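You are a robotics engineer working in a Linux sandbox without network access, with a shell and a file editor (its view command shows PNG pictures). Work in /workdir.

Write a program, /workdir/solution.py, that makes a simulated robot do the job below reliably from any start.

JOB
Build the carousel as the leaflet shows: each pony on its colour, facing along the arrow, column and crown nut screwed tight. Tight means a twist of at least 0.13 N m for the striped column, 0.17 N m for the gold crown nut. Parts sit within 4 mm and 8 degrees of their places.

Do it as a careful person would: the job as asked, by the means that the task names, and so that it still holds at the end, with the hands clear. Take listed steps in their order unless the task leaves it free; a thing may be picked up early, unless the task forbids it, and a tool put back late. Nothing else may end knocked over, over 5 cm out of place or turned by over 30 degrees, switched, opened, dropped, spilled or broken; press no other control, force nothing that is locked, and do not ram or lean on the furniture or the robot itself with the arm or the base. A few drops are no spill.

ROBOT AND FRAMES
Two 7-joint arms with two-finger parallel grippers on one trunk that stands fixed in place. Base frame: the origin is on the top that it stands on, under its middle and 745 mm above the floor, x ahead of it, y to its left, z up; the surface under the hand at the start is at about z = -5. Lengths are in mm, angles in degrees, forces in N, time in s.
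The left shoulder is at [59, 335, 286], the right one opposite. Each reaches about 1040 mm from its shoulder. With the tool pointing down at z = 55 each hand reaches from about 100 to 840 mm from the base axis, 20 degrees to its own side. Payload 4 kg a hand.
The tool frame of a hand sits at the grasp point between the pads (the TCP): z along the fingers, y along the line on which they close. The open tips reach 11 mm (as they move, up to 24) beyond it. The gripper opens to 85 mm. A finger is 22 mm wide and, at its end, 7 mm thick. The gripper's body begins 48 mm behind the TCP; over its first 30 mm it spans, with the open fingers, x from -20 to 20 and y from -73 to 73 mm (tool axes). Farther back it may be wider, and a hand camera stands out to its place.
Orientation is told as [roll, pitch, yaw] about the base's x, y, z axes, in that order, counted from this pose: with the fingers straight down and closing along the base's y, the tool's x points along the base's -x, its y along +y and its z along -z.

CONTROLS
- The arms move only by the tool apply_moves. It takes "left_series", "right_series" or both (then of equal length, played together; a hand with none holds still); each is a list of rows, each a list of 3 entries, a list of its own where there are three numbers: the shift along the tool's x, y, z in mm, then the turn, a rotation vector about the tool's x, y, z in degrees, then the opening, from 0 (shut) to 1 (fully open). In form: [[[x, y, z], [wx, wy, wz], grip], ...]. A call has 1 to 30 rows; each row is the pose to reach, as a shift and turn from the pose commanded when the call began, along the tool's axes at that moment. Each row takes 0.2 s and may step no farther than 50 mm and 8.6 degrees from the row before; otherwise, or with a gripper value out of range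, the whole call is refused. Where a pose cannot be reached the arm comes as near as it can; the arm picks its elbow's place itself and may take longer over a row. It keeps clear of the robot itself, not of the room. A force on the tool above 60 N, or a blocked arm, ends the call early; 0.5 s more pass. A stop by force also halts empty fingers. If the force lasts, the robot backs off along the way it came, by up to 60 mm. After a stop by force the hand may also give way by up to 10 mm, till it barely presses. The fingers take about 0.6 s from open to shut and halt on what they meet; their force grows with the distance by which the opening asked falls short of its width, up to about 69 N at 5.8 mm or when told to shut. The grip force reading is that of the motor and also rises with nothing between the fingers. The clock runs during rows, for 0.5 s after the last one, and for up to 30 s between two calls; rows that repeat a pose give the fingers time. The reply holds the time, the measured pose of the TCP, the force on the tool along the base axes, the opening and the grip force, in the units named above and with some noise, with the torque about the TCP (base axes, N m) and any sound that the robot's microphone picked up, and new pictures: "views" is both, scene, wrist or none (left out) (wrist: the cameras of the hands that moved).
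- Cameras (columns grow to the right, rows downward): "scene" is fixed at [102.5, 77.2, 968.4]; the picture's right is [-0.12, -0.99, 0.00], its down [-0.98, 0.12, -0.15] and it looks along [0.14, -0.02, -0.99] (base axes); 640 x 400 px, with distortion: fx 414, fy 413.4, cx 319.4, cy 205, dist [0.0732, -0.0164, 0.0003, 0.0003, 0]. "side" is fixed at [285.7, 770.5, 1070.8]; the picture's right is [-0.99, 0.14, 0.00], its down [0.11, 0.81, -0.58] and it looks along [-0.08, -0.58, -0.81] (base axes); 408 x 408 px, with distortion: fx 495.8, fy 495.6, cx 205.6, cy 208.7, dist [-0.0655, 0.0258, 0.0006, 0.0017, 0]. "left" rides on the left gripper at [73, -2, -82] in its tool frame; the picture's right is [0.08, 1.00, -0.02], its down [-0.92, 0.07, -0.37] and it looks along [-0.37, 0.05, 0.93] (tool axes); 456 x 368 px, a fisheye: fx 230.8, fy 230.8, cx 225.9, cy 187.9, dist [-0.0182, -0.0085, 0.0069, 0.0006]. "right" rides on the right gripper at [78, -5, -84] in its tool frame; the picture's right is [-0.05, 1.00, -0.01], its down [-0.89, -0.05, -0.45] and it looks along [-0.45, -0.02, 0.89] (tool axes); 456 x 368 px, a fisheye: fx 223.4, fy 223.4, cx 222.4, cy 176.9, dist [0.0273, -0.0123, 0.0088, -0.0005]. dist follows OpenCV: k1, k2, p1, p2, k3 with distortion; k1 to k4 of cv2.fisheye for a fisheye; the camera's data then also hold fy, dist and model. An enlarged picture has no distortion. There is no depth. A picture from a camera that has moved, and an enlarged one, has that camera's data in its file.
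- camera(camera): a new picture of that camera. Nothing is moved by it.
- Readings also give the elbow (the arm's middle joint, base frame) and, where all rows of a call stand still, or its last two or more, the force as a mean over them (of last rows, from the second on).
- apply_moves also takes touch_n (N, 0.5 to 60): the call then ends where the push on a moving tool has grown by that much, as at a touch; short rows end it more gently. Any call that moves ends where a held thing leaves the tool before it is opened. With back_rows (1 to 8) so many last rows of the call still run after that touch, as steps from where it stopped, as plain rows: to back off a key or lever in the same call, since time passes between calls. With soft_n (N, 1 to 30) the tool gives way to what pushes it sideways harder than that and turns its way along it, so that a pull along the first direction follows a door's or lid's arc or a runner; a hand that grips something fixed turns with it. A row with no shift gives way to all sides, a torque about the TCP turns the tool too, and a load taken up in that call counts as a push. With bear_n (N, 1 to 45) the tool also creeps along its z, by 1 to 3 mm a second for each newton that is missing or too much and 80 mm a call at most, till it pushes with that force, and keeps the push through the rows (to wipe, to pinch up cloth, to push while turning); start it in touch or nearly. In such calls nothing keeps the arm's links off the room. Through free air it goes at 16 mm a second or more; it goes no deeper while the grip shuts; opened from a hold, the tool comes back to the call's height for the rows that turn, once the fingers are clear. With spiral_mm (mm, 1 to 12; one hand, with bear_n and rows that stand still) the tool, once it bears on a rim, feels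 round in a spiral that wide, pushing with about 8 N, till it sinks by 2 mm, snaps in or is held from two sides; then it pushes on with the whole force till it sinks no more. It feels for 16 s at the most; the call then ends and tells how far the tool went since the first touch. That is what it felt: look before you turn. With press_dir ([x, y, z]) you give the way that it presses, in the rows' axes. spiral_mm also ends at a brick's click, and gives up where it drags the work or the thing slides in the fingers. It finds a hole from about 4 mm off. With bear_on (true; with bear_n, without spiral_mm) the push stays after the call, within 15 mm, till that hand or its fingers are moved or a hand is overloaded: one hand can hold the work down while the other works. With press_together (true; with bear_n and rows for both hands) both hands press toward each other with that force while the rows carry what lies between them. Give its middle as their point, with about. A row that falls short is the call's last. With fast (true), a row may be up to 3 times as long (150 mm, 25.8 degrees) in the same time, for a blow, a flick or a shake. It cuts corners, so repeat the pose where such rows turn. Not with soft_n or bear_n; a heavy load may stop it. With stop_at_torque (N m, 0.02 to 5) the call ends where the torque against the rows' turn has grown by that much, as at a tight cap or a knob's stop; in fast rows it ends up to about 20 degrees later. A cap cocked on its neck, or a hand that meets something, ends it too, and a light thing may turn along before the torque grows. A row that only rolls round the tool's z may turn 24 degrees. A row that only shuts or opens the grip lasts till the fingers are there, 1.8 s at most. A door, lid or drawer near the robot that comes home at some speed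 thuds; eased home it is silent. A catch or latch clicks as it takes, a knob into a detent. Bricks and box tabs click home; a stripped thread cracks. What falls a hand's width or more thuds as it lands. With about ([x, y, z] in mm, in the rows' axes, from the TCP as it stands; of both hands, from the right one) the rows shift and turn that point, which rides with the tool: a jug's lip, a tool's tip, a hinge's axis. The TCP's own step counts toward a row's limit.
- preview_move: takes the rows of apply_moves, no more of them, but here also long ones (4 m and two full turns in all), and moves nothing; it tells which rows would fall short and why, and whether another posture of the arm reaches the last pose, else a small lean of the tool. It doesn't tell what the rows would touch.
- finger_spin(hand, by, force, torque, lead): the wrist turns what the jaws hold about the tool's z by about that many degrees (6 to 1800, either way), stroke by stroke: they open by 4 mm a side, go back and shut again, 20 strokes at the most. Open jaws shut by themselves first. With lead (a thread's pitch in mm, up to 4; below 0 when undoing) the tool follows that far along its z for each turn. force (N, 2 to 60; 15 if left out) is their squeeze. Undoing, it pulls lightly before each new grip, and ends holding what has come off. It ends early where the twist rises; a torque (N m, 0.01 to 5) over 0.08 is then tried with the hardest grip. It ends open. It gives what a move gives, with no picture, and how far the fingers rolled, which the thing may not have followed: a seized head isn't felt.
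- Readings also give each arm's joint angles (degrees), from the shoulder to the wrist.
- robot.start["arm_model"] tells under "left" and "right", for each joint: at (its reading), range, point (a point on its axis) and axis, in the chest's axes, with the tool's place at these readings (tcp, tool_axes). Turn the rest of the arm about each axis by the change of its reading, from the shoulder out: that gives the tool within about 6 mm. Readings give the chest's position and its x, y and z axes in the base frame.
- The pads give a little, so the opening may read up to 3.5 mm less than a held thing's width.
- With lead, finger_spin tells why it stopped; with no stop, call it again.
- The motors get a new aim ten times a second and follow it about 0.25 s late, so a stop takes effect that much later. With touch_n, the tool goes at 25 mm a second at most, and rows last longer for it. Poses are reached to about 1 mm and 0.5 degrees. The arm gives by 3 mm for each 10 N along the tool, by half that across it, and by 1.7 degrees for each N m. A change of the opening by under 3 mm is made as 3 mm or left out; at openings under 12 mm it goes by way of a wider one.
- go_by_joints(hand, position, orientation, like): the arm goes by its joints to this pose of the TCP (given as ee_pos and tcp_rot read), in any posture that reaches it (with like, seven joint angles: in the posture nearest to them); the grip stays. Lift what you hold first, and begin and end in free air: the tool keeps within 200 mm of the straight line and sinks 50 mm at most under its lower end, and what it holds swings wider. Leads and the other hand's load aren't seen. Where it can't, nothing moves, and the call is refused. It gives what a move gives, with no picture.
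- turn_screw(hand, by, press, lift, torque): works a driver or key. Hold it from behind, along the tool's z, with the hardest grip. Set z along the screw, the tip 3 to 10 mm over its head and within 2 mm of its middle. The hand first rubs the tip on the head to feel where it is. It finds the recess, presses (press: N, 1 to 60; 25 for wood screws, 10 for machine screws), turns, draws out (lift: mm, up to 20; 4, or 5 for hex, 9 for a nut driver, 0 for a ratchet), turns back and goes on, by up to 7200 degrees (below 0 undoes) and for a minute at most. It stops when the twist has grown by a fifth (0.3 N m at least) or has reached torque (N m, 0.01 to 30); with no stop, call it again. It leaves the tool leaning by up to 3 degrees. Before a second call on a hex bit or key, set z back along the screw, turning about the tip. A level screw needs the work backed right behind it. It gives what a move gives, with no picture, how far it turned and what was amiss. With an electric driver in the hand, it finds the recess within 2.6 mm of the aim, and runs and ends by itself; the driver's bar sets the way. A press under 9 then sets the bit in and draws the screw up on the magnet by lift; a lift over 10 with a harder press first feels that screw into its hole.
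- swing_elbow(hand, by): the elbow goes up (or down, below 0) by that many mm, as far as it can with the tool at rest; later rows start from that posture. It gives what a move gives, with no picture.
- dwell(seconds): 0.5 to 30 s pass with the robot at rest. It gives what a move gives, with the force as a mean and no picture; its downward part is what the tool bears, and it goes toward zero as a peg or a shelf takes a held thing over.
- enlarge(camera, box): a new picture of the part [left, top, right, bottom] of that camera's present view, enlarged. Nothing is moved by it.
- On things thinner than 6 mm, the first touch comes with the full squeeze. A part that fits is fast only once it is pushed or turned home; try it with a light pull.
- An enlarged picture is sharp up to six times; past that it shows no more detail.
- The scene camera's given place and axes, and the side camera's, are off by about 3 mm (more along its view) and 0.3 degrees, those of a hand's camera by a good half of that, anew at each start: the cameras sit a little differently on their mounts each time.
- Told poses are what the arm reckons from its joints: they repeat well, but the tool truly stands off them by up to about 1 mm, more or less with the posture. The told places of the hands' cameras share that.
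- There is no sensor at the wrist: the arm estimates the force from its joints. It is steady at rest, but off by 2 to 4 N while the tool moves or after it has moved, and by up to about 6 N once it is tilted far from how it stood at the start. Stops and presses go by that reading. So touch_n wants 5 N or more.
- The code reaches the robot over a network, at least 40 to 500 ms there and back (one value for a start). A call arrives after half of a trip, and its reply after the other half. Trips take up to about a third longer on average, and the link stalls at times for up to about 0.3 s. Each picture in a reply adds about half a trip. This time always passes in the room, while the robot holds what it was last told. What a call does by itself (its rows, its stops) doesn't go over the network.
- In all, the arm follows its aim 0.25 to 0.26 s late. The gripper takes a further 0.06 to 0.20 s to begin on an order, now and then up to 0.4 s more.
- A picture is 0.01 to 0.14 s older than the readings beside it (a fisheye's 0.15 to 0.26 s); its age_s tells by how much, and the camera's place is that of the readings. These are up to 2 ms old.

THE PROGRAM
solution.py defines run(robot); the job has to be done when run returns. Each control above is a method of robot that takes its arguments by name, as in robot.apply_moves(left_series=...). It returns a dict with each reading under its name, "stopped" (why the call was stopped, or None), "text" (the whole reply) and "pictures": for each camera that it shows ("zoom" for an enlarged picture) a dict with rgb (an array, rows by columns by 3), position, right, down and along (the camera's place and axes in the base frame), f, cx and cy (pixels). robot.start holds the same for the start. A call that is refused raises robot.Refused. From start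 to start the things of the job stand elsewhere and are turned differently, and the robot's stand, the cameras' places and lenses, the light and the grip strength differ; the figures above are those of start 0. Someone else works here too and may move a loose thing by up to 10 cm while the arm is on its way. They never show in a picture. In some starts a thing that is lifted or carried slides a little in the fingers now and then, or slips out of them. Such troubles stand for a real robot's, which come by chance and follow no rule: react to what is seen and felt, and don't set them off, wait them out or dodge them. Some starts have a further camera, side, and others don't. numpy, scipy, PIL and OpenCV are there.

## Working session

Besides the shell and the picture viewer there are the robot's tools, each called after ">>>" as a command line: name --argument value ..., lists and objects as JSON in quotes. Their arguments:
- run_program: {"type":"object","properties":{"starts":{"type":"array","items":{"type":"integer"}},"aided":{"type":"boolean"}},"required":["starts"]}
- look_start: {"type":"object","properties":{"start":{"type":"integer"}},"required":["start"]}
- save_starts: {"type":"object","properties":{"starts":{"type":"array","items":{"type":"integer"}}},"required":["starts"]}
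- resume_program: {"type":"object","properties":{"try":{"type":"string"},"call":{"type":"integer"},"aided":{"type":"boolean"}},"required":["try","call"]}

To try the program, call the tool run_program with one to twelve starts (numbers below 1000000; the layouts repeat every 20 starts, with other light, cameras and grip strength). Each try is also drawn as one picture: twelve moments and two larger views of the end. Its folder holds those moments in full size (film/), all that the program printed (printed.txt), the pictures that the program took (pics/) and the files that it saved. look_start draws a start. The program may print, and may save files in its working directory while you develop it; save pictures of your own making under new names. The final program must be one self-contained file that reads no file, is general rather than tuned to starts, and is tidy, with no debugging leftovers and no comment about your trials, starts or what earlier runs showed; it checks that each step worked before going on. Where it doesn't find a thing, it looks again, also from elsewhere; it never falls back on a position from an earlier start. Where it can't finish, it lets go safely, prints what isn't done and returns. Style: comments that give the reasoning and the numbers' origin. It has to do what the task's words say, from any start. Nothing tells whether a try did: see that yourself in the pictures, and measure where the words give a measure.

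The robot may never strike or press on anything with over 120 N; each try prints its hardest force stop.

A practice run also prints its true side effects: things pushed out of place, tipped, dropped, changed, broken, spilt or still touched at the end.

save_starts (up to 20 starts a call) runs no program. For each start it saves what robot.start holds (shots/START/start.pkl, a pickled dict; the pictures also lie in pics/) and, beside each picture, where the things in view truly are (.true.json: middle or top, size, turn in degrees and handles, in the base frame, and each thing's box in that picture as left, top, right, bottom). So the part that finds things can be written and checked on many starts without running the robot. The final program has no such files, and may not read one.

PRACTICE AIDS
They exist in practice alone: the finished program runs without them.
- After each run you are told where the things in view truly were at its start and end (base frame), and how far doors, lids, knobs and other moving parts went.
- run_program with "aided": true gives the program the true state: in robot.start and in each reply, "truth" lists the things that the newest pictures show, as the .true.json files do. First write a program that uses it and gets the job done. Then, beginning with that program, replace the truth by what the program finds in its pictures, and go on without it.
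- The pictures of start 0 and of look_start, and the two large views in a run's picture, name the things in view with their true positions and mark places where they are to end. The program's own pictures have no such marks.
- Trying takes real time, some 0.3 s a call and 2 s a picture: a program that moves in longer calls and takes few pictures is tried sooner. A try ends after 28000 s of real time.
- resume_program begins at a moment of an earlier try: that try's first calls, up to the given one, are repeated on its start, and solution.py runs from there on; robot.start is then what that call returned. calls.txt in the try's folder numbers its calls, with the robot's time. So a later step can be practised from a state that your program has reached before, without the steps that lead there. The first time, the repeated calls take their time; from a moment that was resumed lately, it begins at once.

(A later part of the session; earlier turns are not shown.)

```bash
cd /workdir && cat src/d_arm.py src/e_kit.py
```

```text
# -------------------------------------------------------------------- arms

OPEN = 85.0      # the gripper's full opening
TOUCH = 7.0      # N; the force reading wanders by up to 4 N in motion


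class Chain:
    """An arm's kinematics: a ball joint at the shoulder, a hinge at the elbow and a ball joint at the wrist."""

    def __init__(self, start, side):
        model = start["arm_model"][side]
        link = frame(start["chest position"], np.array(start["chest axes"]).T)
        self.points, self.axes = [], []    # with all joints at zero, where the arm points straight up
        for point, axis, angle in zip(np.array(model["point"]), model["axis"], model["at"]):
            self.points.append(place(link, point))
            self.axes.append(unit(link[:3, :3] @ axis))
            link = link @ frame(point) @ turn(axis, -angle) @ frame(-point)
        self.tool = link @ frame(model["tcp"], Rotation.from_matrix(np.array(model["tool_axes"]).T).as_matrix())
        self.low, self.high = np.array(model["range"]).T
        self.low[3] = 20    # a stretched arm could not lift what it has taken
        self.signs = np.sign(np.sum(self.axes, axis=1))
        self.shoulder = np.r_[self.points[0][:2], self.points[1][2]]
        self.upper, self.fore, self.hand = np.diff([p[2] for p in self.points[1::2]] + [self.tool[2, 3]])

    def forward(self, joints):
        link = np.eye(4)
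        for point, axis, angle in zip(self.points, self.axes, joints):
            link = link @ frame(point) @ turn(axis, angle) @ frame(-point)
        return link @ self.tool

    def posture(self, pose):
        """Joint angles for a tool pose, elbow up, and a strain that grows near the joints' limits (inf: no way)."""
        reach = place(pose, -self.hand * Z) - self.shoulder
        span = np.linalg.norm(reach)
        cosine = (span**2 - self.upper**2 - self.fore**2) / (2 * self.upper * self.fore)
        if abs(cosine) >= 1:
            return None, math.inf
        bend, ahead = math.acos(cosine), reach / span
        foot = (span**2 + self.upper**2 - self.fore**2) / (2 * span)
        swing = np.arange(-40.0, 41.0, 10.0)    # of the elbow about the line from shoulder to wrist
        out = Rotation.from_rotvec(np.outer(swing, ahead), degrees=True).apply(unit(Z - ahead[2] * ahead))
        along = (foot * ahead + math.sqrt(self.upper**2 - foot**2) * out) / self.upper
        hinge = np.cross(out, ahead)
        shoulder = np.stack([np.cross(hinge, along), hinge, along], -1)
        forearm = shoulder @ Rotation.from_rotvec(bend * Y).as_matrix()
        wrist = forearm.transpose(0, 2, 1) @ pose[:3, :3] @ self.tool[:3, :3].T

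        def zyz(m, sign):
            return np.c_[np.arctan2(sign * m[:, 1, 2], sign * m[:, 0, 2]), sign * np.arccos(m[:, 2, 2].clip(-1, 1)),
                         np.arctan2(sign * m[:, 2, 1], -sign * m[:, 2, 0])]

        joints = self.signs * np.degrees(np.c_[zyz(shoulder, np.where(shoulder[:, 2, 0] < 0, 1, -1)),
                                               np.full(len(swing), bend), zyz(wrist, 1)])
        # Room to the limits, in units of what the short moves around a pose may use up.
        room = np.minimum((joints - self.low) / [15, 10, 15, 10, 15, 6, 12], (self.high - joints) / [15, 10, 15, 2, 15, 5, 12])
        elbow = self.shoulder + self.upper * along
        links = np.concatenate([np.linspace(end, elbow, 9) for end in (self.shoulder, self.shoulder + reach)])
        for post, berth in (((0, 0), 75), (self.shoulder[:2] * (1, -1), 105)):    # the mast, and the other arm when parked
            room = np.c_[room, (np.linalg.norm(links[..., :2] - post, axis=2).min(0) - berth) / 15]
        strain = np.where(room.min(1) > 1, np.maximum(0, 3 - room).sum(1) + np.abs(swing) / 10, math.inf)
        return joints[strain.argmin()], strain.min()


def enlarge(robot, camera, lens, pose, points):
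    """An enlarged picture of the points, by a camera with this lens at this pose; None if they are out of view."""
    local = place(inverse(pose), points)
    across = np.hypot(local[:, 0], local[:, 1]) + 1e-9
    angle = np.arctan2(across, local[:, 2]).clip(0, 1.4)
    radius = angle if lens.get("model") == "fisheye" else np.tan(angle)
    radius = radius * (1 + lens["dist"][0] * radius**2) if "dist" in lens else radius
    pixels = [lens["cx"], lens["cy"]] + lens["f"] * local[:, :2] * (radius / across)[:, None]
    limit = np.array(lens["rgb"].shape[1::-1])
    middle, half = (pixels.max(0) + pixels.min(0)) / 2, np.maximum(np.ptp(pixels, axis=0), limit[0] / 7) / 2
    low, high = np.clip([middle - half, middle + half], 0, limit).round().astype(int)
    if min(high - low) < 25:
        return None
    return robot.enlarge(camera=camera, box=[*low.tolist(), *high.tolist()])["pictures"]["zoom"]


class Arm:
    def __init__(self, robot, side):
        self.robot, self.side = robot, side
        self.chain = Chain(robot.start, side)
        self.read(robot.start)
        self.opening = OPEN
        self.lens = robot.start["pictures"][side]
        self.mount = inverse(self.pose) @ camera_pose(self.lens)
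        self.mount_error, self.mount_match = np.zeros(3), 0.0
        self.load = None    # the thing in the fingers, with its pose in the tool frame

    def read(self, reply):
        axes = Rotation.from_euler("xyz", reply[f"{self.side}_tcp_rot"], degrees=True).as_matrix()
        self.pose = frame(reply[f"{self.side}_ee_pos"], axes) @ POINTING_DOWN
        self.width = reply[f"{self.side}_grip_width"]
        self.joints = np.array(reply[f"{self.side}_joint angles"])
        self.force = np.array(reply[f"{self.side}_wrist_force"])
        self.twist = reply[f"{self.side}_ft_torque"][2]

    def command(self, control, **arguments):
        """Runs a control; returns why it was stopped, if it was."""
        try:
            reply = control(**arguments)
        except self.robot.Refused as refusal:
            raise Setback(str(refusal)) from refusal
        self.read(reply)
        if self.load and not self.grips():
            raise Setback(f"the {self.load.name} slipped out of the fingers")
        return reply["stopped"]

    def grips(self):
        return self.width > self.opening + 1.2

    def hand(self, pose=None, opening=None):
        return Thing("hand", gripper_shape(round(self.width if opening is None else opening)),
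                     self.pose if pose is None else pose)

    def play(self, poses, **options):
        steps = [inverse(self.pose) @ pose for pose in poses]
        rows = [[step[:3, 3].tolist(), turn_vector(step).tolist(), self.opening / OPEN] for step in steps]
        return self.command(self.robot.apply_moves, **{f"{self.side}_series": rows}, **options)

    def slide(self, goal, stride=25.0, **options):
        """Moves in a straight line, by at most stride mm a row."""
        far, angle = apart(self.pose, goal)
        count = min(30, max(1, math.ceil(far / stride), math.ceil(angle / 8)))
        return self.play([between(self.pose, goal, (k + 1) / count) for k in range(count)], **options)

    def settle(self, goal):
        """Comes down to a pose in steps, each of which takes up the lag that the joints' friction has left."""
        return any(self.slide(shift(z=rise) @ goal, 5, touch_n=TOUCH) for rise in (3, 1.5, 0))

    def swing(self, goal, joints):
        angles = Rotation.from_matrix((goal @ POINTING_DOWN)[:3, :3]).as_euler("xyz", degrees=True)
        return self.command(self.robot.go_by_joints, hand=self.side, position=goal[:3, 3].tolist(),
                            orientation=angles.tolist(), like=joints.tolist())

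    def set_fingers(self, opening):
        if opening != self.opening:
            self.opening = opening
            self.play([self.pose])

    def relax(self):
        """Takes a push off the work, so that the tool does not sink when the fingers open (it gives 0.3 mm a N)."""
        for _ in range(3):
            if self.force[2] > 3:
                self.play([shift(z=0.3 * self.force[2]) @ self.pose])

    def look(self, points):
        """A view of these points. The pause lets the arm come to rest, as a picture is up to 0.26 s old."""
        self.command(self.robot.dwell, seconds=0.5)
        picture = enlarge(self.robot, self.side, self.lens, self.pose @ self.mount, points)
        if picture is None:
            raise Setback(f"the {self.side} camera does not see the place")
        return View(picture, self.pose[:3, :3] @ self.mount_error, [self.hand()])

    def calibrate(self):
        """Finds how far the camera sits off its told place, from where it sees the open fingertips."""
        pads = Thing("pads", pads_shape(), self.pose)
        views = [self.look(place(self.pose, block((-16, 16), (side * 36, side * 55), (-18, 16)))) for side in (-1, 1)]
        for view in views:
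            view.hands = [Thing("links", gripper_shape(OPEN, 2), self.pose)]
        seen, match = fit(align(pads, views, grid(1, 4, 4, 4)), views, [2, 2, 2, 0, 0, 0], reach=4)
        if match > max(self.mount_match, 0.55):
            self.mount_error, self.mount_match = self.mount_error - (inverse(pads.pose) @ seen.pose)[:3, 3], match


# --------------------------------------------------------------------- kit

@dataclasses.dataclass
class Grip:
    """The fingers close across a part's axis."""
    height: float          # of the point on the axis that is held
    width: float           # of the part there
    bite: float            # how far the fingertips reach beyond that point
    gape: float = 16.0     # how much wider than the part they open
    aside: float = 0.0     # how far the point lies off the pads' middle
    over: float = 0.0      # how far the hand stays off the axis, so that the tips clear the floor
    tilts: tuple = (0, 15, -15, 30, -30)
    swivels: tuple = (0,)  # turns about the vertical; only a ball can be taken from any side

    def tool_pose(self, size, azimuth=0.0, tilt=0.0, spin=0.0):
        """The tool in the part's frame. With no tilt it comes from the part's top; it tilts towards the azimuth."""
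        return (shift(z=self.height * size[2]) @ turn(Z, azimuth) @ shift(x=self.over) @ turn(Y, tilt) @ POINTING_DOWN
                @ shift(-self.aside, 0, self.bite - tip_reach(self.width)) @ turn(Z, spin))


@dataclasses.dataclass
class Seat:
    """A place where a part can be put."""
    base: str              # the thing that bears it
    pose: np.ndarray       # of the part, in that thing's frame
    depth: float = 0.0     # how far the part sinks after it has met the mouth; 0 on a plain floor
    play: float = 0.0      # how far off it still finds its way in
    sweep: float = 0.0     # the turn that the hand is to make with it there
    toll: float = 0.0      # what else speaks against it

    def turned(self, degrees):
        return dataclasses.replace(self, pose=upright(self.pose[:3, 3], degrees) @ frame(axes=self.pose[:3, :3]))


@dataclasses.dataclass
class Kind:
    shape: Shape
    colour: str                   # by which it is sought
    patch: float                  # radius of the patch of that colour
    period: float = 360.0         # it looks the same after this turn about its axis; 0 if it is round
    tilts: tuple = ()             # in which it can lie
    top_grip: Grip = None         # when it stands
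    side_grips: tuple = ()        # when it lies
    rough_grips: tuple = ()       # good enough to fetch it from a cramped place


FROM_TOP, FROM_FOOT = (35, 45, 55, 65, 80, 90), (90, 105, 120, 135)
ALL_ROUND = range(30, 360, 30)


def corner_grip(height, width, tilts, swivels=(0,)):
    """For a thin part on the floor: the pads' lowest corner, rounded by 4.7 mm, takes it."""
    return Grip(height, width, 4.7, 7, 6.2 if tilts == FROM_TOP else -6.2, 1.5, tilts, swivels)


KINDS = {"board": Kind(board_shape(), "green", 300),
         "platform": Kind(platform_shape(), "teal", 22),
         "canopy": Kind(canopy_shape(), "red", 60, 60, (), Grip(37, 31.6, 6)),
         "column": Kind(column_shape(), "gold", 18, 0, (90,), Grip(81.5, 30, 12),
                        (Grip(55, 24, 7, tilts=FROM_TOP + FROM_FOOT),)),
         **{f"{colour} pony": Kind(pony_shape(colour), colour, 25, 360, (90, -90), Grip(89, 5, 6, 10),
                                   (corner_grip(90, 5, FROM_TOP),), (corner_grip(10, 8, FROM_FOOT), corner_grip(15, 8, FROM_TOP)))
            for colour in PONY_COLOURS},
         "nut": Kind(nut_shape(), "gold", 16, 0, (90, 115), Grip(11, 27, 5),
                     (Grip(11, 27, 6, 12, tilts=FROM_TOP + FROM_FOOT),),
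                     (Grip(14, 28, 6, 22, tilts=FROM_TOP + FROM_FOOT, swivels=ALL_ROUND),)),
         "pennant": Kind(pennant_shape(), "blue", 15, 360, (87, -87), Grip(53, 12, 5),
                         (corner_grip(22, 6, FROM_TOP), corner_grip(53, 12, FROM_TOP)),
                         (corner_grip(4, 6, FROM_TOP), corner_grip(9, 6, FROM_FOOT), corner_grip(53, 12, FROM_TOP, ALL_ROUND)))}
PARTS = [name for name in KINDS if name != "board"]

STROKE = -240.0    # one stroke of screwing, clockwise from above; the wrist rolls 350 degrees in all
THREAD = 7.8       # how far column and nut still have to go when they rest on their thread's start
PITCH = 2.4        # of both threads
TIGHT = {"column": 0.13, "nut": 0.17}    # N m, as the job asks
SEATS = {"column": Seat("platform", shift(z=THREAD), 3.5, 1.6, STROKE),    # in the leaflet's order
         **{f"{colour} pony": Seat("platform", socket @ shift(z=-15), 15, 0.7) for colour, socket in SOCKETS.items()},
         "canopy": Seat("column", shift(z=73.9), 47, 1.6),
         "nut": Seat("canopy", shift(z=44.8 + THREAD), 3.5, 1.6, STROKE),
         "pennant": Seat("nut", shift(z=20), 12, 0.7)}
```

```bash
cd /workdir && cat src/f_bench.py
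```

```text
# --------------------------------------------------------------- workplace

LIKELY, SURE = 0.42, 0.62    # shares of an outline: the true part reaches 0.6 to 0.9, look-alikes mostly under 0.45
FLAT = [6, 6, 0.3, 0, 0, 5]  # a fit's freedom for a thing that can only have slid on its floor


class Bench:
    """Where things are, and the looking and travelling that goes with knowing it."""

    def __init__(self, robot):
        self.robot = robot
        self.arms = [Arm(robot, side) for side in ("left", "right")]
        self.parked = set()
        self.size = np.ones(3)
        self.poses = {}    # of the things that are not in a hand
        self.known = set()    # things whose place a close look has confirmed
        self.views = []    # in which the last thing was measured
        self.built = ["platform"]
        self.trunk = Thing("trunk", trunk_shape(), np.eye(4))
        self.wary = True    # keeps the hands away from the table's ends

    def thing(self, name, pose=None):
        return Thing(name, KINDS[name].shape, self.poses.get(name) if pose is None else pose, self.size)

    def others(self, *names):
        """All that can be in the way of a hand or a look, but for the named things."""
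        if "board" not in self.poses:    # till then, all below the hands' starting height
            return [self.trunk, Thing("unknown", Shape([("wood", block((100, 900), (-700, 700), (0, 215)))]), np.eye(4))]
        things = [self.thing(name) for name in self.poses if name not in names]
        if "board" not in names:
            things.append(Thing("board", surroundings_shape(self.wary), self.poses["board"], self.size))
        # The floor is known to 1.5 mm, and a fingertip may touch it.
        return [self.trunk] + [t.at(shift(z=-1.5) @ t.pose) if t.name == "board" else t for t in things]

    # Travelling.

    def room(self, arm, pose, enough):
        """The clearance of a hand and its load at a pose."""
        bodies = [arm.hand(pose)] + ([arm.load.at(pose @ arm.load.pose)] if arm.load else [])
        return min(body.clearance(self.others(), enough) for body in bodies)

    def route(self, arm, goal):
        """The lowest clear way to a pose: straight up, across by the joints, and straight down."""
        for height in np.arange(min(arm.pose[2, 3], goal[2, 3]), 480, 30):
            ends = [shift(z=max(0, height - pose[2, 3])) @ pose for pose in (arm.pose, goal)]
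            (first, first_strain), (last, strain) = (arm.chain.posture(end) for end in ends)
            if strain == math.inf:
                continue
            if first_strain == math.inf or np.abs(first - arm.joints).max() > 90:
                first = arm.joints
            joints = np.linspace(first, last, 3 + int(np.abs(last - first).max() / 12 + apart(*ends)[0] / 40))
            if all(self.room(arm, arm.chain.forward(angles), 15) >= 15 for angles in joints):
                return *ends, last
        raise Setback(f"no clear way for the {arm.side} hand")

    def travel(self, arm, goal):
        self.park(*[other for other in self.arms if other is not arm])
        self.parked.discard(arm)
        self.transit(arm, goal)

    def transit(self, arm, goal):
        far, angle = apart(arm.pose, goal)
        if far > 160 or angle > 25 or any(self.room(arm, between(arm.pose, goal, share), 5) < 5
                                          for share in np.linspace(0.1, 0.9, 6)):
            first, last, joints = self.route(arm, goal)
            if apart(arm.pose, first)[0] > 1:
                self.insist(arm.slide(first))
            self.insist(arm.swing(last, joints))
        if max(apart(arm.pose, goal)) > 2:
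            near = self.room(arm, goal, 40) < 40    # something may have been moved there meanwhile
            self.insist(arm.slide(goal, **({"touch_n": 1.5 * TOUCH} if near else {})))

    @staticmethod
    def insist(stopped):
        if stopped:
            raise Setback(stopped)

    def park(self, *arms):
        """Takes arms out to their sides, clear of each other and of the scene camera's view."""
        for arm in arms:
            if arm not in self.parked:
                side = np.sign(arm.chain.shoulder[1])
                self.transit(arm, upright((200, 572 * side, 380), 150 * side) @ POINTING_DOWN)
                self.parked.add(arm)

    # Finding things roughly.

    def scene_view(self, points):
        lens = self.robot.start["pictures"]["scene"]
        picture = enlarge(self.robot, "scene", lens, camera_pose(lens), points)
        return [View(picture)] if picture else []

    def vantage(self, target, height, offsets, marks=(), name=None):
        """An arm, and poses that bring its camera that high over the target, and aside by each of the offsets."""
        options = []
        for arm, yaw, rise, slant in itertools.product(self.arms, range(0, 360, 45), (0, 50, 100), (0.05, 0.35, 0.65, 1)):
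            hand = turn(Z, yaw) @ POINTING_DOWN
            poses = [frame(target + (height + rise) * Z) @ hand @ frame((slant * height, offset, 0) - arm.mount[:3, 3])
                     for offset in offsets]
            cost = (max(arm.chain.posture(pose)[1] for pose in poses) + rise / 15 + apart(arm.pose, hand)[1] / 90
                    + 6 * abs(slant - 0.35) + 4 * (arm in self.parked) - np.sign(arm.chain.shoulder[1]) * target[1] / 60)
            if cost < math.inf:
                options.append((cost, arm, poses))
        best = (math.inf,)
        for cost, arm, poses in sorted(options, key=lambda option: option[0]):
            if cost < best[0] and all(arm.hand(pose, OPEN).clearance(self.others(), 25) >= 25 for pose in poses):
                for pose in poses if len(marks) else ():
                    hidden = [other.hides((pose @ arm.mount)[:3, 3], marks) for other in self.others(name, "board")]
                    cost += 15 * np.any(hidden, axis=0).mean()
                best = min(best, (cost, arm, poses), key=lambda option: option[0])
        if best[0] == math.inf:
            raise Setback("no hand can look there")
        return best[1], sorted(best[2], key=lambda pose: apart(best[1].pose, pose)[0])

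    def sweep(self, near):
        """Batches of views of the whole workplace: the scene camera's, then the hands', from near this point outwards."""
        board = self.poses.get("board", upright((300, 0, 0), -90))
        self.park(*self.arms)
        yield [view for x, y in itertools.product((-260, 0, 260), (-190, 40))
               for view in self.scene_view(place(board, block((x - 185, x + 185), (y - 165, y + 165), [20])))]
        stations = place(board, block((-300, -150, 0, 150, 300), (-220, -70, 80), [0]))
        for station in sorted(stations, key=lambda point: np.linalg.norm(point - near)):
            try:
                arm, (pose,) = self.vantage(station, 340, [0])
                self.travel(arm, pose)
                arm.set_fingers(OPEN)
                yield [arm.look(station + block((-125, 125), (-125, 125), [40]))]
            except Setback:
                continue

    def resting_poses(self, name, tilts):
        kind, poses = KINDS[name], []
        floor = self.poses["board"][2, 3] if "board" in self.poses else 0
        for tilt in tilts:
            low = self.thing(name, turn(X, tilt)).to_base(kind.shape.corners)[:, 2].min()
            yaws = np.arange(0, 360 if tilt else max(kind.period, 1), np.clip(480 / kind.shape.radius, 3, 15))
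            poses += [upright((0, 0, floor - low), yaw) @ turn(X, tilt) for yaw in yaws]
        return poses

    def spot(self, name, views, wrong=()):
        """The best match for a part in these views, and how good it is. Places found wrong before are left out."""
        kind, spots = KINDS[name], []
        others = self.others(*(self.built if name in self.built else [name])) if "board" in self.poses else []
        board = self.poses.get("board", upright((300, 0, 0), -90))
        for view in views:
            pixels, strengths = colour_spots(view, kind.colour, kind.patch)
            points = view.on_plane(pixels, board[2, 3] + 16)
            x, y, _ = place(inverse(board), points).T
            strengths *= (np.abs(x) < 460) & (y > -380) & (y < 200)
            for other in others:    # there the colour is more likely the other thing's own
                strengths[other.hides(view.eye, points)] *= 0.2
            spots += [(strength, pixel, view) for strength, pixel in zip(strengths, pixels) if strength > 0]
        best = (None, 0.0)
        for _, pixel, view in sorted(spots, key=lambda entry: -entry[0])[:4 + len(views)]:
            found = match_at(self.thing(name), view, pixel, kind.colour, self.resting_poses(name, (0, *kind.tilts)),
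                             others, (0, 0) if others else (0.04, 0))
            if found[1] > best[1] and all(np.linalg.norm(found[0].middle - point) > 20 for point in wrong):
                best = found
            if best[1] > 0.72:
                break
        return best

    def survey(self):
        """Finds the platform, the board under it and all parts, to a few millimetres."""
        matches = dict.fromkeys(PARTS, 0.0)
        for views in self.sweep(np.array([300, 250, 0])):
            if "board" not in self.poses and not self.spot_board(views):
                continue
            for name in PARTS:
                if matches[name] < SURE:
                    thing, match = self.spot(name, views)
                    if match > max(matches[name], LIKELY):
                        self.poses[name], matches[name] = thing.pose, match
            if min(matches.values()) > 0.5:
                break
        if "platform" not in self.poses:
            raise Setback("the platform is not to be seen")
        # The close look shows how far the distant camera is off, for the other things too.
        rough = self.poses["platform"][:3, 3]
        error = self.locate("platform").pose[:3, 3] - rough
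        error[:2] *= np.linalg.norm(error[:2]) < 10
        for name in self.poses.keys() - {"platform"}:
            self.poses[name] = frame(error) @ self.poses[name]
        self.poses["board"][2, 3] = self.poses["platform"][2, 3] - DECK * self.size[2]

    def spot_board(self, views):
        platform, match = self.spot("platform", views)
        if match < LIKELY:
            return False
        self.size = platform.size
        # The platform is set out on the board, its teal arrow to the right.
        guesses = [self.thing("board", platform.pose @ upright((0, 20, -DECK), yaw)) for yaw in (0, -5, 5)]
        board, _ = best_fit([align(guess, views, grid(12, 9, 9, 0)) for guess in guesses], views, [10, 10, 0.5, 0, 0, 3],
                            reach=20, size_spread=(0.01, 0))
        self.poses["board"] = upright(board.pose[:3, 3], heading(board.pose))
        return True

    # Measuring them.

    def note(self, thing):
        """Records where a thing was seen; what is built moves as one and stays level."""
        if thing.name in self.built:
            old, new = (upright(pose[:3, 3], heading(pose)) for pose in (self.poses[thing.name], thing.pose))
            for name in self.built:
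                pose = new @ inverse(old) @ self.poses[name]
                self.poses[name] = upright(pose[:3, 3], heading(pose))
        else:
            self.poses[thing.name] = thing.pose

    def measure(self, guess):
        """Measures a part in two close views, 120 mm apart. Tells whether it is there."""
        name, others = guess.name, self.others(guess.name)
        corners = guess.to_base(guess.shape.corners)
        arm, poses = self.vantage(guess.middle, 165 + np.ptp(corners[:, 2]) / 2, (-60, 60), corners[::5], name)
        views = []
        for pose in poses:
            self.travel(arm, pose)
            arm.set_fingers(OPEN)
            if arm.mount_match < 0.65:
                arm.calibrate()
            views.append(arm.look(guess.surround(25)))
        # The kit's width is taken from its widest part, its height from its tallest.
        size_spread = (0.02 * (name == "platform" and len(self.built) == 1), 0.05 * (name == "column"))
        thing = align(guess, views, grid(1.4 * guess.shape.slack, 5, 5, 4), others)
        thing, match = self.refine(thing, views, others, size_spread)
        for view in views:
            if match < SURE and (other := self.spot(name, [view])[0]):    # it may lie otherwise
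                ray = unit(other.middle - view.eye)
                other = align(other, views, np.outer(np.arange(-70, 30, 1.5), ray), others)
                thing, match = max((thing, match), self.refine(other, views, others, size_spread), key=lambda e: e[1])
        if match < (LIKELY if name in self.known and np.linalg.norm(thing.middle - guess.middle) < 6 else SURE - 0.07):
            return False
        self.known.add(name)
        self.size, self.views = thing.size, views
        self.note(thing)
        board, match = fit(self.thing("board"), views, [2, 2, 0, 0, 0, 0.2], self.others("board"), frame(thing.middle), 8)
        if match > 0.3 and name != "platform":
            self.note(board)
        return True

    def refine(self, thing, views, others, size_spread):
        for reach in (8, 3):
            thing, match = fit(thing, views, [5, 5, 5, 8, 8, 8], others, reach=reach, size_spread=size_spread)
        return thing, match

    def locate(self, name):
        """Measures a part where it was last seen, or else searches for it."""
        last = self.poses.get(name)
        if last is not None and self.measure(self.thing(name)):
            return self.thing(name)
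        self.known.discard(name)
        near, wrong = (self.poses["platform"] if last is None else last)[:3, 3], []
        nearby = [[arm.look(near + block((-130, 130), (-130, 130), [0]))] for arm in self.arms if arm not in self.parked]
        for views in itertools.chain(nearby, self.sweep(near)):
            guess, match = self.spot(name, views, wrong)
            if match > LIKELY:
                self.note(guess)
                if self.measure(guess):
                    return self.thing(name)
                wrong.append(guess.middle)
        raise Setback(f"the {name} is not to be found")
```

```bash
cd /workdir && cat src/g_handling.py src/h_job.py
```

```text
# ---------------------------------------------------------------- handling

HOVER = 38.0    # from this far above its grip the hand's camera sees a part past the fingers


@dataclasses.dataclass
class Plan:
    arm: Arm
    grip: Grip
    hold: np.ndarray    # the tool in the part's frame
    seat: Seat


def stands(thing):
    return lean(thing.pose) < 30


def entry(grip, seat):
    """How far the hand brings a part in. Where the pads lie along its foot, it slides the rest of the way."""
    return min(seat.depth, 6) if grip.over and grip.height < 30 else seat.depth


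class Handler(Bench):
    """Takes parts up and puts them down."""

    def goal(self, seat):
        return self.thing(seat.base).bear(seat.pose)

    # Choosing how.

    def holds(self, thing, rough):
        """The grips that suit a part as it stands or lies, each with the tool's pose in the part's frame."""
        kind = KINDS[thing.name]
        if stands(thing):
            holds = [(kind.top_grip, kind.top_grip.tool_pose(self.size, azimuth, tilt))
                     for tilt in kind.top_grip.tilts if rough or not tilt for azimuth in range(0, 360, 45 if tilt else 15)]
        else:
            holds, skyward = [], thing.pose[2, :3]
            for grip in kind.side_grips + (kind.rough_grips if rough else ()):
                point = shift(z=grip.height * self.size[2])
                holds += [(grip, point @ turn(skyward, swivel) @ inverse(point)
                           @ grip.tool_pose(self.size, math.degrees(math.atan2(skyward[1], skyward[0])), tilt, spin))
                          for swivel, tilt, spin in itertools.product(grip.swivels, grip.tilts, (0, 180))]
        return [(grip, hold) for grip, hold in holds    # the fingers must meet nothing else of the part
                if thing.clearance([self.arms[0].hand(thing.pose @ hold, grip.width + max(3, grip.gape - 8))], 1) > 0.2]

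    def awkwardness(self, arm, grip, pose, name, limit=30):
        """What speaks against a tool pose and the way down to it: strained joints and little room (inf: no way)."""
        poses = [shift(z=rise) @ pose for rise in (1, 20, 45, 80)]
        cost = max(arm.chain.posture(pose)[1] for pose in poses[::3]) + (180 - lean(pose)) / 15
        opening, others = round(grip.width + grip.gape), self.others(name)
        for shape, least, ample in ((gripper_shape(opening, 4), 3, 15), (gripper_shape(opening, 0, 4), 0.5, 3)):
            gap = ample
            for pose in poses:
                if gap > least and cost < limit:
                    gap = Thing("hand", shape, pose).clearance(others, gap)
            cost += 2 * (ample / gap - 1) if gap > least else math.inf
        return cost if cost < limit else math.inf

    def takes(self, thing, rough=False):
        """The ways to take a part, the least awkward first."""
        return sorted(((self.awkwardness(arm, grip, thing.pose @ hold, thing.name) + 3 * (arm in self.parked), arm, grip, hold)
                       for grip, hold in self.holds(thing, rough) for arm in self.arms), key=lambda take: take[0])

    def plan(self, thing, takes, seats):
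        """The least awkward way to bring a part to one of the seats, or None."""
        best, least, known = None, 40, {}
        for (first, arm, grip, hold), seat in itertools.product(takes, seats):
            if first > least:
                break
            goal = self.goal(seat)
            cost = first + seat.toll + sum(np.divide(apart(thing.pose, goal), (100, 120)))
            eye = (goal @ hold @ arm.mount)[:3, 3]
            mouth = place(goal, lathe([(12, seat.depth + 2)], range(0, 360, 45)))
            cost += 30 * max(0, 0.8 - unit(eye - mouth.mean(0))[2])    # an error in height misleads a slanting look
            if cost < least and seat.base == "platform" and "column" in self.built:
                cost += 5 * self.thing("column").hides(eye, mouth).mean()
            worst = 0
            for angle in np.linspace(0, seat.sweep, 1 + math.ceil(abs(seat.sweep) / 30)):
                if cost + worst < least:
                    pose = shift(z=seat.depth - entry(grip, seat)) @ goal @ turn(Z, angle) @ hold
                    key = (arm, grip.width, *pose.round(1).flat)
                    if key not in known:
                        known[key] = self.awkwardness(arm, grip, pose, thing.name, least - first)
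                    worst = max(worst, known[key])
            if cost + worst < least:
                best, least = Plan(arm, grip, hold, seat), cost + worst
        return best

    def free_spots(self, thing, attitude=np.eye(4)):
        """Seats on the board's roomiest spots, for a part in this attitude."""
        low = thing.at(attitude).to_base(thing.shape.corners)[:, 2].min() / self.size[2]
        seats = [Seat("board", shift(x, y, -low) @ attitude) for x in range(-120, 301, 30) for y in range(-105, 106, 30)
                 if math.hypot(x - 150, y + 85) > thing.shape.radius + 20]
        others = self.others(thing.name, "board")

        def drawback(seat):    # a hand that points down gets no nearer to its shoulder than 250 mm
            goal = self.goal(seat)
            cramp = sum(max(0, 290 - np.linalg.norm(goal[:2, 3] - arm.chain.shoulder[:2])) for arm in self.arms)
            return cramp + apart(thing.pose, goal)[0] / 10 - thing.at(goal).clearance(others, 70)

        seats.sort(key=drawback)
        return [seat.turned(yaw) for seat in seats[:18:3] for yaw in range(0, 360, 30)]

    def rests(self, thing):
        """Seats where a part can wait, standing if it can."""
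        if thing.name.endswith("pony"):
            seats = [Seat("board", stand @ turn(Z, yaw), 13.5, 0.8) for stand in PONY_STANDS for yaw in (0, 180)]
            return [seat for seat in seats if thing.at(self.goal(seat)).clearance(self.others(thing.name, "board"), 5) >= 5]
        if thing.name == "pennant":
            return [Seat("board", upright((-220, 90, 0), yaw), 13.5, 0.8) for yaw in range(0, 360, 30)]
        return self.free_spots(thing)

    def lay_bys(self, thing):
        """Seats where a part can lie such that a hand can set it upright from there."""
        seats = self.free_spots(thing, frame(axes=thing.pose[:3, :3]))
        grip = KINDS[thing.name].side_grips[0]
        hold = grip.tool_pose(self.size, math.degrees(math.atan2(thing.pose[2, 1], thing.pose[2, 0])), 55)
        for seat in seats:
            seat.toll = min(self.awkwardness(arm, grip, self.goal(seat) @ hold, thing.name) for arm in self.arms)
        return seats

    # Doing it.

    def sight(self, arm, thing, spread):
        """A part as the hand's camera sees it from where the hand is."""
        views, others = [arm.look(thing.surround(20))], self.others(thing.name)
        seen, match = best_fit([thing, align(thing, views, grid(2.2, 6, 6, 0), others)], views, spread, others, reach=4)
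        if match < LIKELY:
            raise Setback(f"the {thing.name} is not where it was")
        self.note(seen)
        return seen

    def close_on(self, arm, grip, thing):
        arm.set_fingers(max(0, grip.width * self.size[0] - 7))    # 5.8 mm short of a width gives the full force
        if not arm.grips() or arm.width > grip.width * self.size[0] + grip.gape / 2:
            raise Setback(f"the fingers missed the {thing.name}")
        # The pads bring the part to their middle and its axis parallel to them.
        pose = inverse(arm.pose) @ thing.pose
        point = place(pose, grip.height * self.size * Z)
        righting = turn(np.cross(Y, pose[:3, 2]), math.degrees(pose[1, 2]) * (abs(pose[1, 2]) < 0.3))
        arm.load = thing.at(frame(point * (1, 0, 1)) @ righting @ frame(-point) @ pose)
        del self.poses[thing.name]

    def grasp(self, plan, thing):
        arm, grip = plan.arm, plan.grip
        way = thing.pose[:3, 2] if stands(thing) else Z
        above = (thing.shape.high[2] - grip.height) * stands(thing)
        arm.set_fingers(grip.width + grip.gape)
        self.travel(arm, frame(max(HOVER, above + grip.bite + 15) * way) @ thing.pose @ plan.hold)
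        thing = self.sight(arm, thing, [3, 3, 0.3, 1, 1, 3])
        pose = thing.pose @ plan.hold
        for height in (above + grip.bite + 15, 3):
            self.insist(arm.slide(frame(height * way) @ pose, 5, touch_n=TOUCH))
        if grip.over:    # a thin part is only held safely with the tips next to the floor
            if arm.slide(shift(z=-2) @ pose, 0.7, touch_n=TOUCH):
                arm.play([shift(z=0.3 * arm.force[2] + 0.5) @ arm.pose])
        else:
            self.insist(arm.slide(pose))
        self.close_on(arm, grip, thing)

    def aim(self, plan, height, aside=0.0):
        """Brings the load that high over its seat's mouth, and measures both in one picture."""
        arm, seat = plan.arm, plan.seat
        rise = shift(z=seat.depth * self.size[2] + height)
        self.travel(arm, rise @ self.goal(seat) @ inverse(arm.load.pose) @ shift(x=-aside))
        load, mouth = arm.load.at(arm.pose @ arm.load.pose), place(self.goal(seat), seat.depth * Z)
        views = [arm.look(np.vstack([mouth + block((-45, 45), (-45, 45), (-50 * bool(aside), 0))]
                                    + ([] if aside else [load.surround(10)])))]
        if not aside:
            about = frame(load.to_base(plan.grip.height * Z), arm.pose[:3, :3])
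            slid = align(load, views, grid(2, 5, 0, 5) @ arm.pose[:3, :3].T)
            load, match = best_fit([load, slid], views, [1, 0.3, 1, 1, 6, 6], (), about, 5)
            if match > LIKELY:
                arm.load = load.at(inverse(arm.pose) @ load.pose)
        if seat.depth and (aside or load.name != "canopy"):
            base, others = self.thing(seat.base), self.others(seat.base, "board") + [load]
            base, match = best_fit([base, align(base, views, grid(2.5, 6, 6, 0), others)], views, FLAT, others, frame(mouth), 5)
            if match < 0.3:
                raise Setback(f"the {seat.base} is not where it was")
            self.note(base)

    def put(self, plan):
        """Carries the load to its seat and lets it down till it is borne."""
        arm, seat, name = plan.arm, plan.seat, plan.arm.load.name
        self.insist(arm.slide(shift(z=25) @ arm.pose, 6))
        if name == "canopy":    # it hides all that is under it
            self.aim(plan, 20, 105)
        for _ in range(3):
            before = self.goal(seat) @ inverse(arm.load.pose)
            self.aim(plan, 18)
            if max(apart(before, self.goal(seat) @ inverse(arm.load.pose))) < 3:
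                break
        depth = seat.depth * self.size[2]
        rings = [lathe([(1.6 * ring * seat.play, 0)], np.linspace(0, 360, 6 * ring, endpoint=False)) for ring in (1, 2)]
        for offset in itertools.chain([(0, 0, 0)], *rings):
            mouth = frame(offset + depth * Z) @ self.goal(seat) @ inverse(arm.load.pose)
            if not arm.settle(shift(z=3) @ mouth):
                arm.slide(shift(z=-depth - 8) @ mouth, 1, touch_n=TOUCH)
            if not depth or mouth[2, 3] - arm.pose[2, 3] > max(entry(plan.grip, seat) / 2, entry(plan.grip, seat) - 4):
                return
            arm.slide(shift(z=5) @ arm.pose)
        raise Setback(f"the {name} does not go in")

    def put_aside(self, plan):
        arm = plan.arm
        thing = arm.load.at(arm.pose @ arm.load.pose)
        if rest := self.plan(thing, [(0, arm, plan.grip, inverse(arm.load.pose))], self.rests(thing)):
            self.put(rest)

    def release(self, arm, grip):
        self.poses[arm.load.name], arm.load = arm.pose @ arm.load.pose, None
        arm.relax()
        arm.set_fingers(grip.width + grip.gape)

    def withdraw(self, plan):
        """Empties the hand, whatever has happened, and draws it back."""
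        arm = plan.arm
        if arm.load:
            self.release(arm, plan.grip)
        arm.set_fingers(plan.grip.width + plan.grip.gape)
        arm.slide(arm.pose @ shift(z=-60), 15)


# --------------------------------------------------------------------- job

def sits(off):
    """Whether a part at this pose from its seat is in it, by a margin to the 4 mm and 8 degrees allowed."""
    return np.linalg.norm(off[:2, 3]) < 3 and -THREAD - 4 < off[2, 3] < 3 and lean(off) < 7


def askew(name, off):
    return wrap(heading(off), KINDS[name].period) if KINDS[name].period else 0


class Job(Handler):
    def __init__(self, robot):
        super().__init__(robot)
        self.tight = set()

    def screw(self, plan, fresh):
        """Screws the load down stroke by stroke, till it holds more than the twist asked.

        The platform stands loose and would turn along at 0.08 N m, so it is pressed down, as hard as it needs.
        """
        arm, name = plan.arm, plan.arm.load.name
        top, free = arm.pose[2, 3], [0, arm.twist]

        def twist_after(degrees, press=14):
            rows = math.ceil(degrees / 24)
            self.insist(arm.play([arm.pose @ turn(Z, degrees * (k + 1) / rows) for k in range(rows)], bear_n=press))
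            return arm.twist - np.median(free)

        for stroke in range(1, 9):
            angle, step = 0, 46 if fresh and stroke <= 3 else 15
            while angle + step <= -STROKE:
                angle += step
                held = twist_after(step)
                if held < 0.2:
                    free.append(arm.twist)
                for press in (14, 22, 30):
                    if held < 0.11 or angle > 10 - STROKE:
                        break
                    angle += 6
                    held = np.mean([twist_after(2, press) for _ in range(3)])
                    if held > TIGHT[name] + 0.1:
                        return self.tight.add(name)
            self.release(arm, plan.grip)
            sink = arm.pose[2, 3] - top + min(THREAD, stroke * PITCH * -STROKE / 360)
            self.insist(arm.play([arm.pose @ turn(Z, -angle * k / 12) for k in range(1, 13)]
                                 + [arm.pose @ turn(Z, -angle) @ shift(z=sink)]))
            self.close_on(arm, plan.grip, self.thing(name, arm.pose @ inverse(plan.hold)))
        raise Setback(f"the {name} does not come tight")

    def misfit(self, thing):
        """A part's pose from its final seat, as the views that measured it show both."""
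        seat = SEATS[thing.name]
        if seat.base in self.built and apart(thing.pose, self.goal(seat))[0] < 40:
            base, match = fit(self.thing(seat.base), self.views, [3, 3, 1, 0, 0, 5], self.others(seat.base))
            if match > LIKELY:
                self.note(base)
        return inverse(self.goal(seat)) @ thing.pose

    def choose(self, thing, off):
        """The plan for a part's next move: a turn in its seat, into its seat, upright, or else to where there is room."""
        name, seat = thing.name, SEATS[thing.name]
        if sits(off):
            seat = dataclasses.replace(seat.turned(heading(off)), sweep=seat.sweep or -askew(name, off))
            return self.plan(thing, self.takes(thing), [seat])
        if stands(thing):
            takes, yaws = self.takes(thing, not seat.sweep), np.arange(0, 360, KINDS[name].period or 15)
        else:    # only the pennant goes straight from lying to its seat, where it is turned afterwards
            takes, yaws = self.takes(thing), range(0, 360 * (name == "pennant"), 15)
        return (self.plan(thing, takes, [seat.turned(yaw) for yaw in yaws]) or self.plan(thing, takes, self.rests(thing))
                or self.plan(thing, self.takes(thing, True), self.rests(thing) if stands(thing) else self.lay_bys(thing)))

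    def move(self, thing, off):
        plan = self.choose(thing, off)
        if plan is None:
            self.wary = False
            raise Setback(f"no hand gets at the {thing.name}")
        try:
            self.grasp(plan, thing)
            try:
                if not sits(off):
                    self.put(plan)
            except Setback:
                if plan.arm.grips():
                    self.put_aside(plan)
                raise
            if plan.seat.sweep == STROKE:
                self.screw(plan, not sits(off))
            elif sits(off):
                self.insist(plan.arm.slide(plan.arm.pose @ turn(Z, -plan.seat.sweep)))
        finally:
            self.withdraw(plan)

    def set_upright(self, name):
        if name not in self.poses or not stands(self.thing(name)):
            thing = self.locate(name)
            if not stands(thing):
                self.move(thing, self.misfit(thing))
        return stands(self.thing(name))

    def advance(self, name):
        """Brings a part one move nearer to its place. Tells whether it was seen to be there already."""
        thing = self.locate(name)
        off = self.misfit(thing)
        if not sits(off) or abs(askew(name, off)) > 7 or name in TIGHT.keys() - self.tight:
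            self.move(thing, off)
            return False
        if name in TIGHT:    # a round part passes on the heading of what bears it
            self.poses[name] = self.goal(SEATS[name]) @ shift(z=off[2, 3])
        self.built.append(name)
        return True

    def persist(self, step, name, attempts):
        """Repeats a step till it reports success. After a setback the platform may have moved too."""
        troubled = False
        for _ in range(attempts):
            try:
                if troubled:
                    troubled = False
                    self.locate("canopy" if "canopy" in self.built else "platform")
                if step(name):
                    return True
            except Setback as trouble:
                print(trouble)
                troubled = True
        return False

    def build(self):
        self.survey()
        self.persist(self.set_upright, "nut", 3)    # before it rolls away, or the canopy overhangs it
        for name in SEATS:
            if not self.persist(self.advance, name, 10):
                raise Setback(f"the {name} could not be fitted")


def run(robot):
    job = Job(robot)
    try:
        job.build()
    except Setback as trouble:
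        print(f"{trouble}; not done:", ", ".join(name for name in SEATS if name not in job.built))
```

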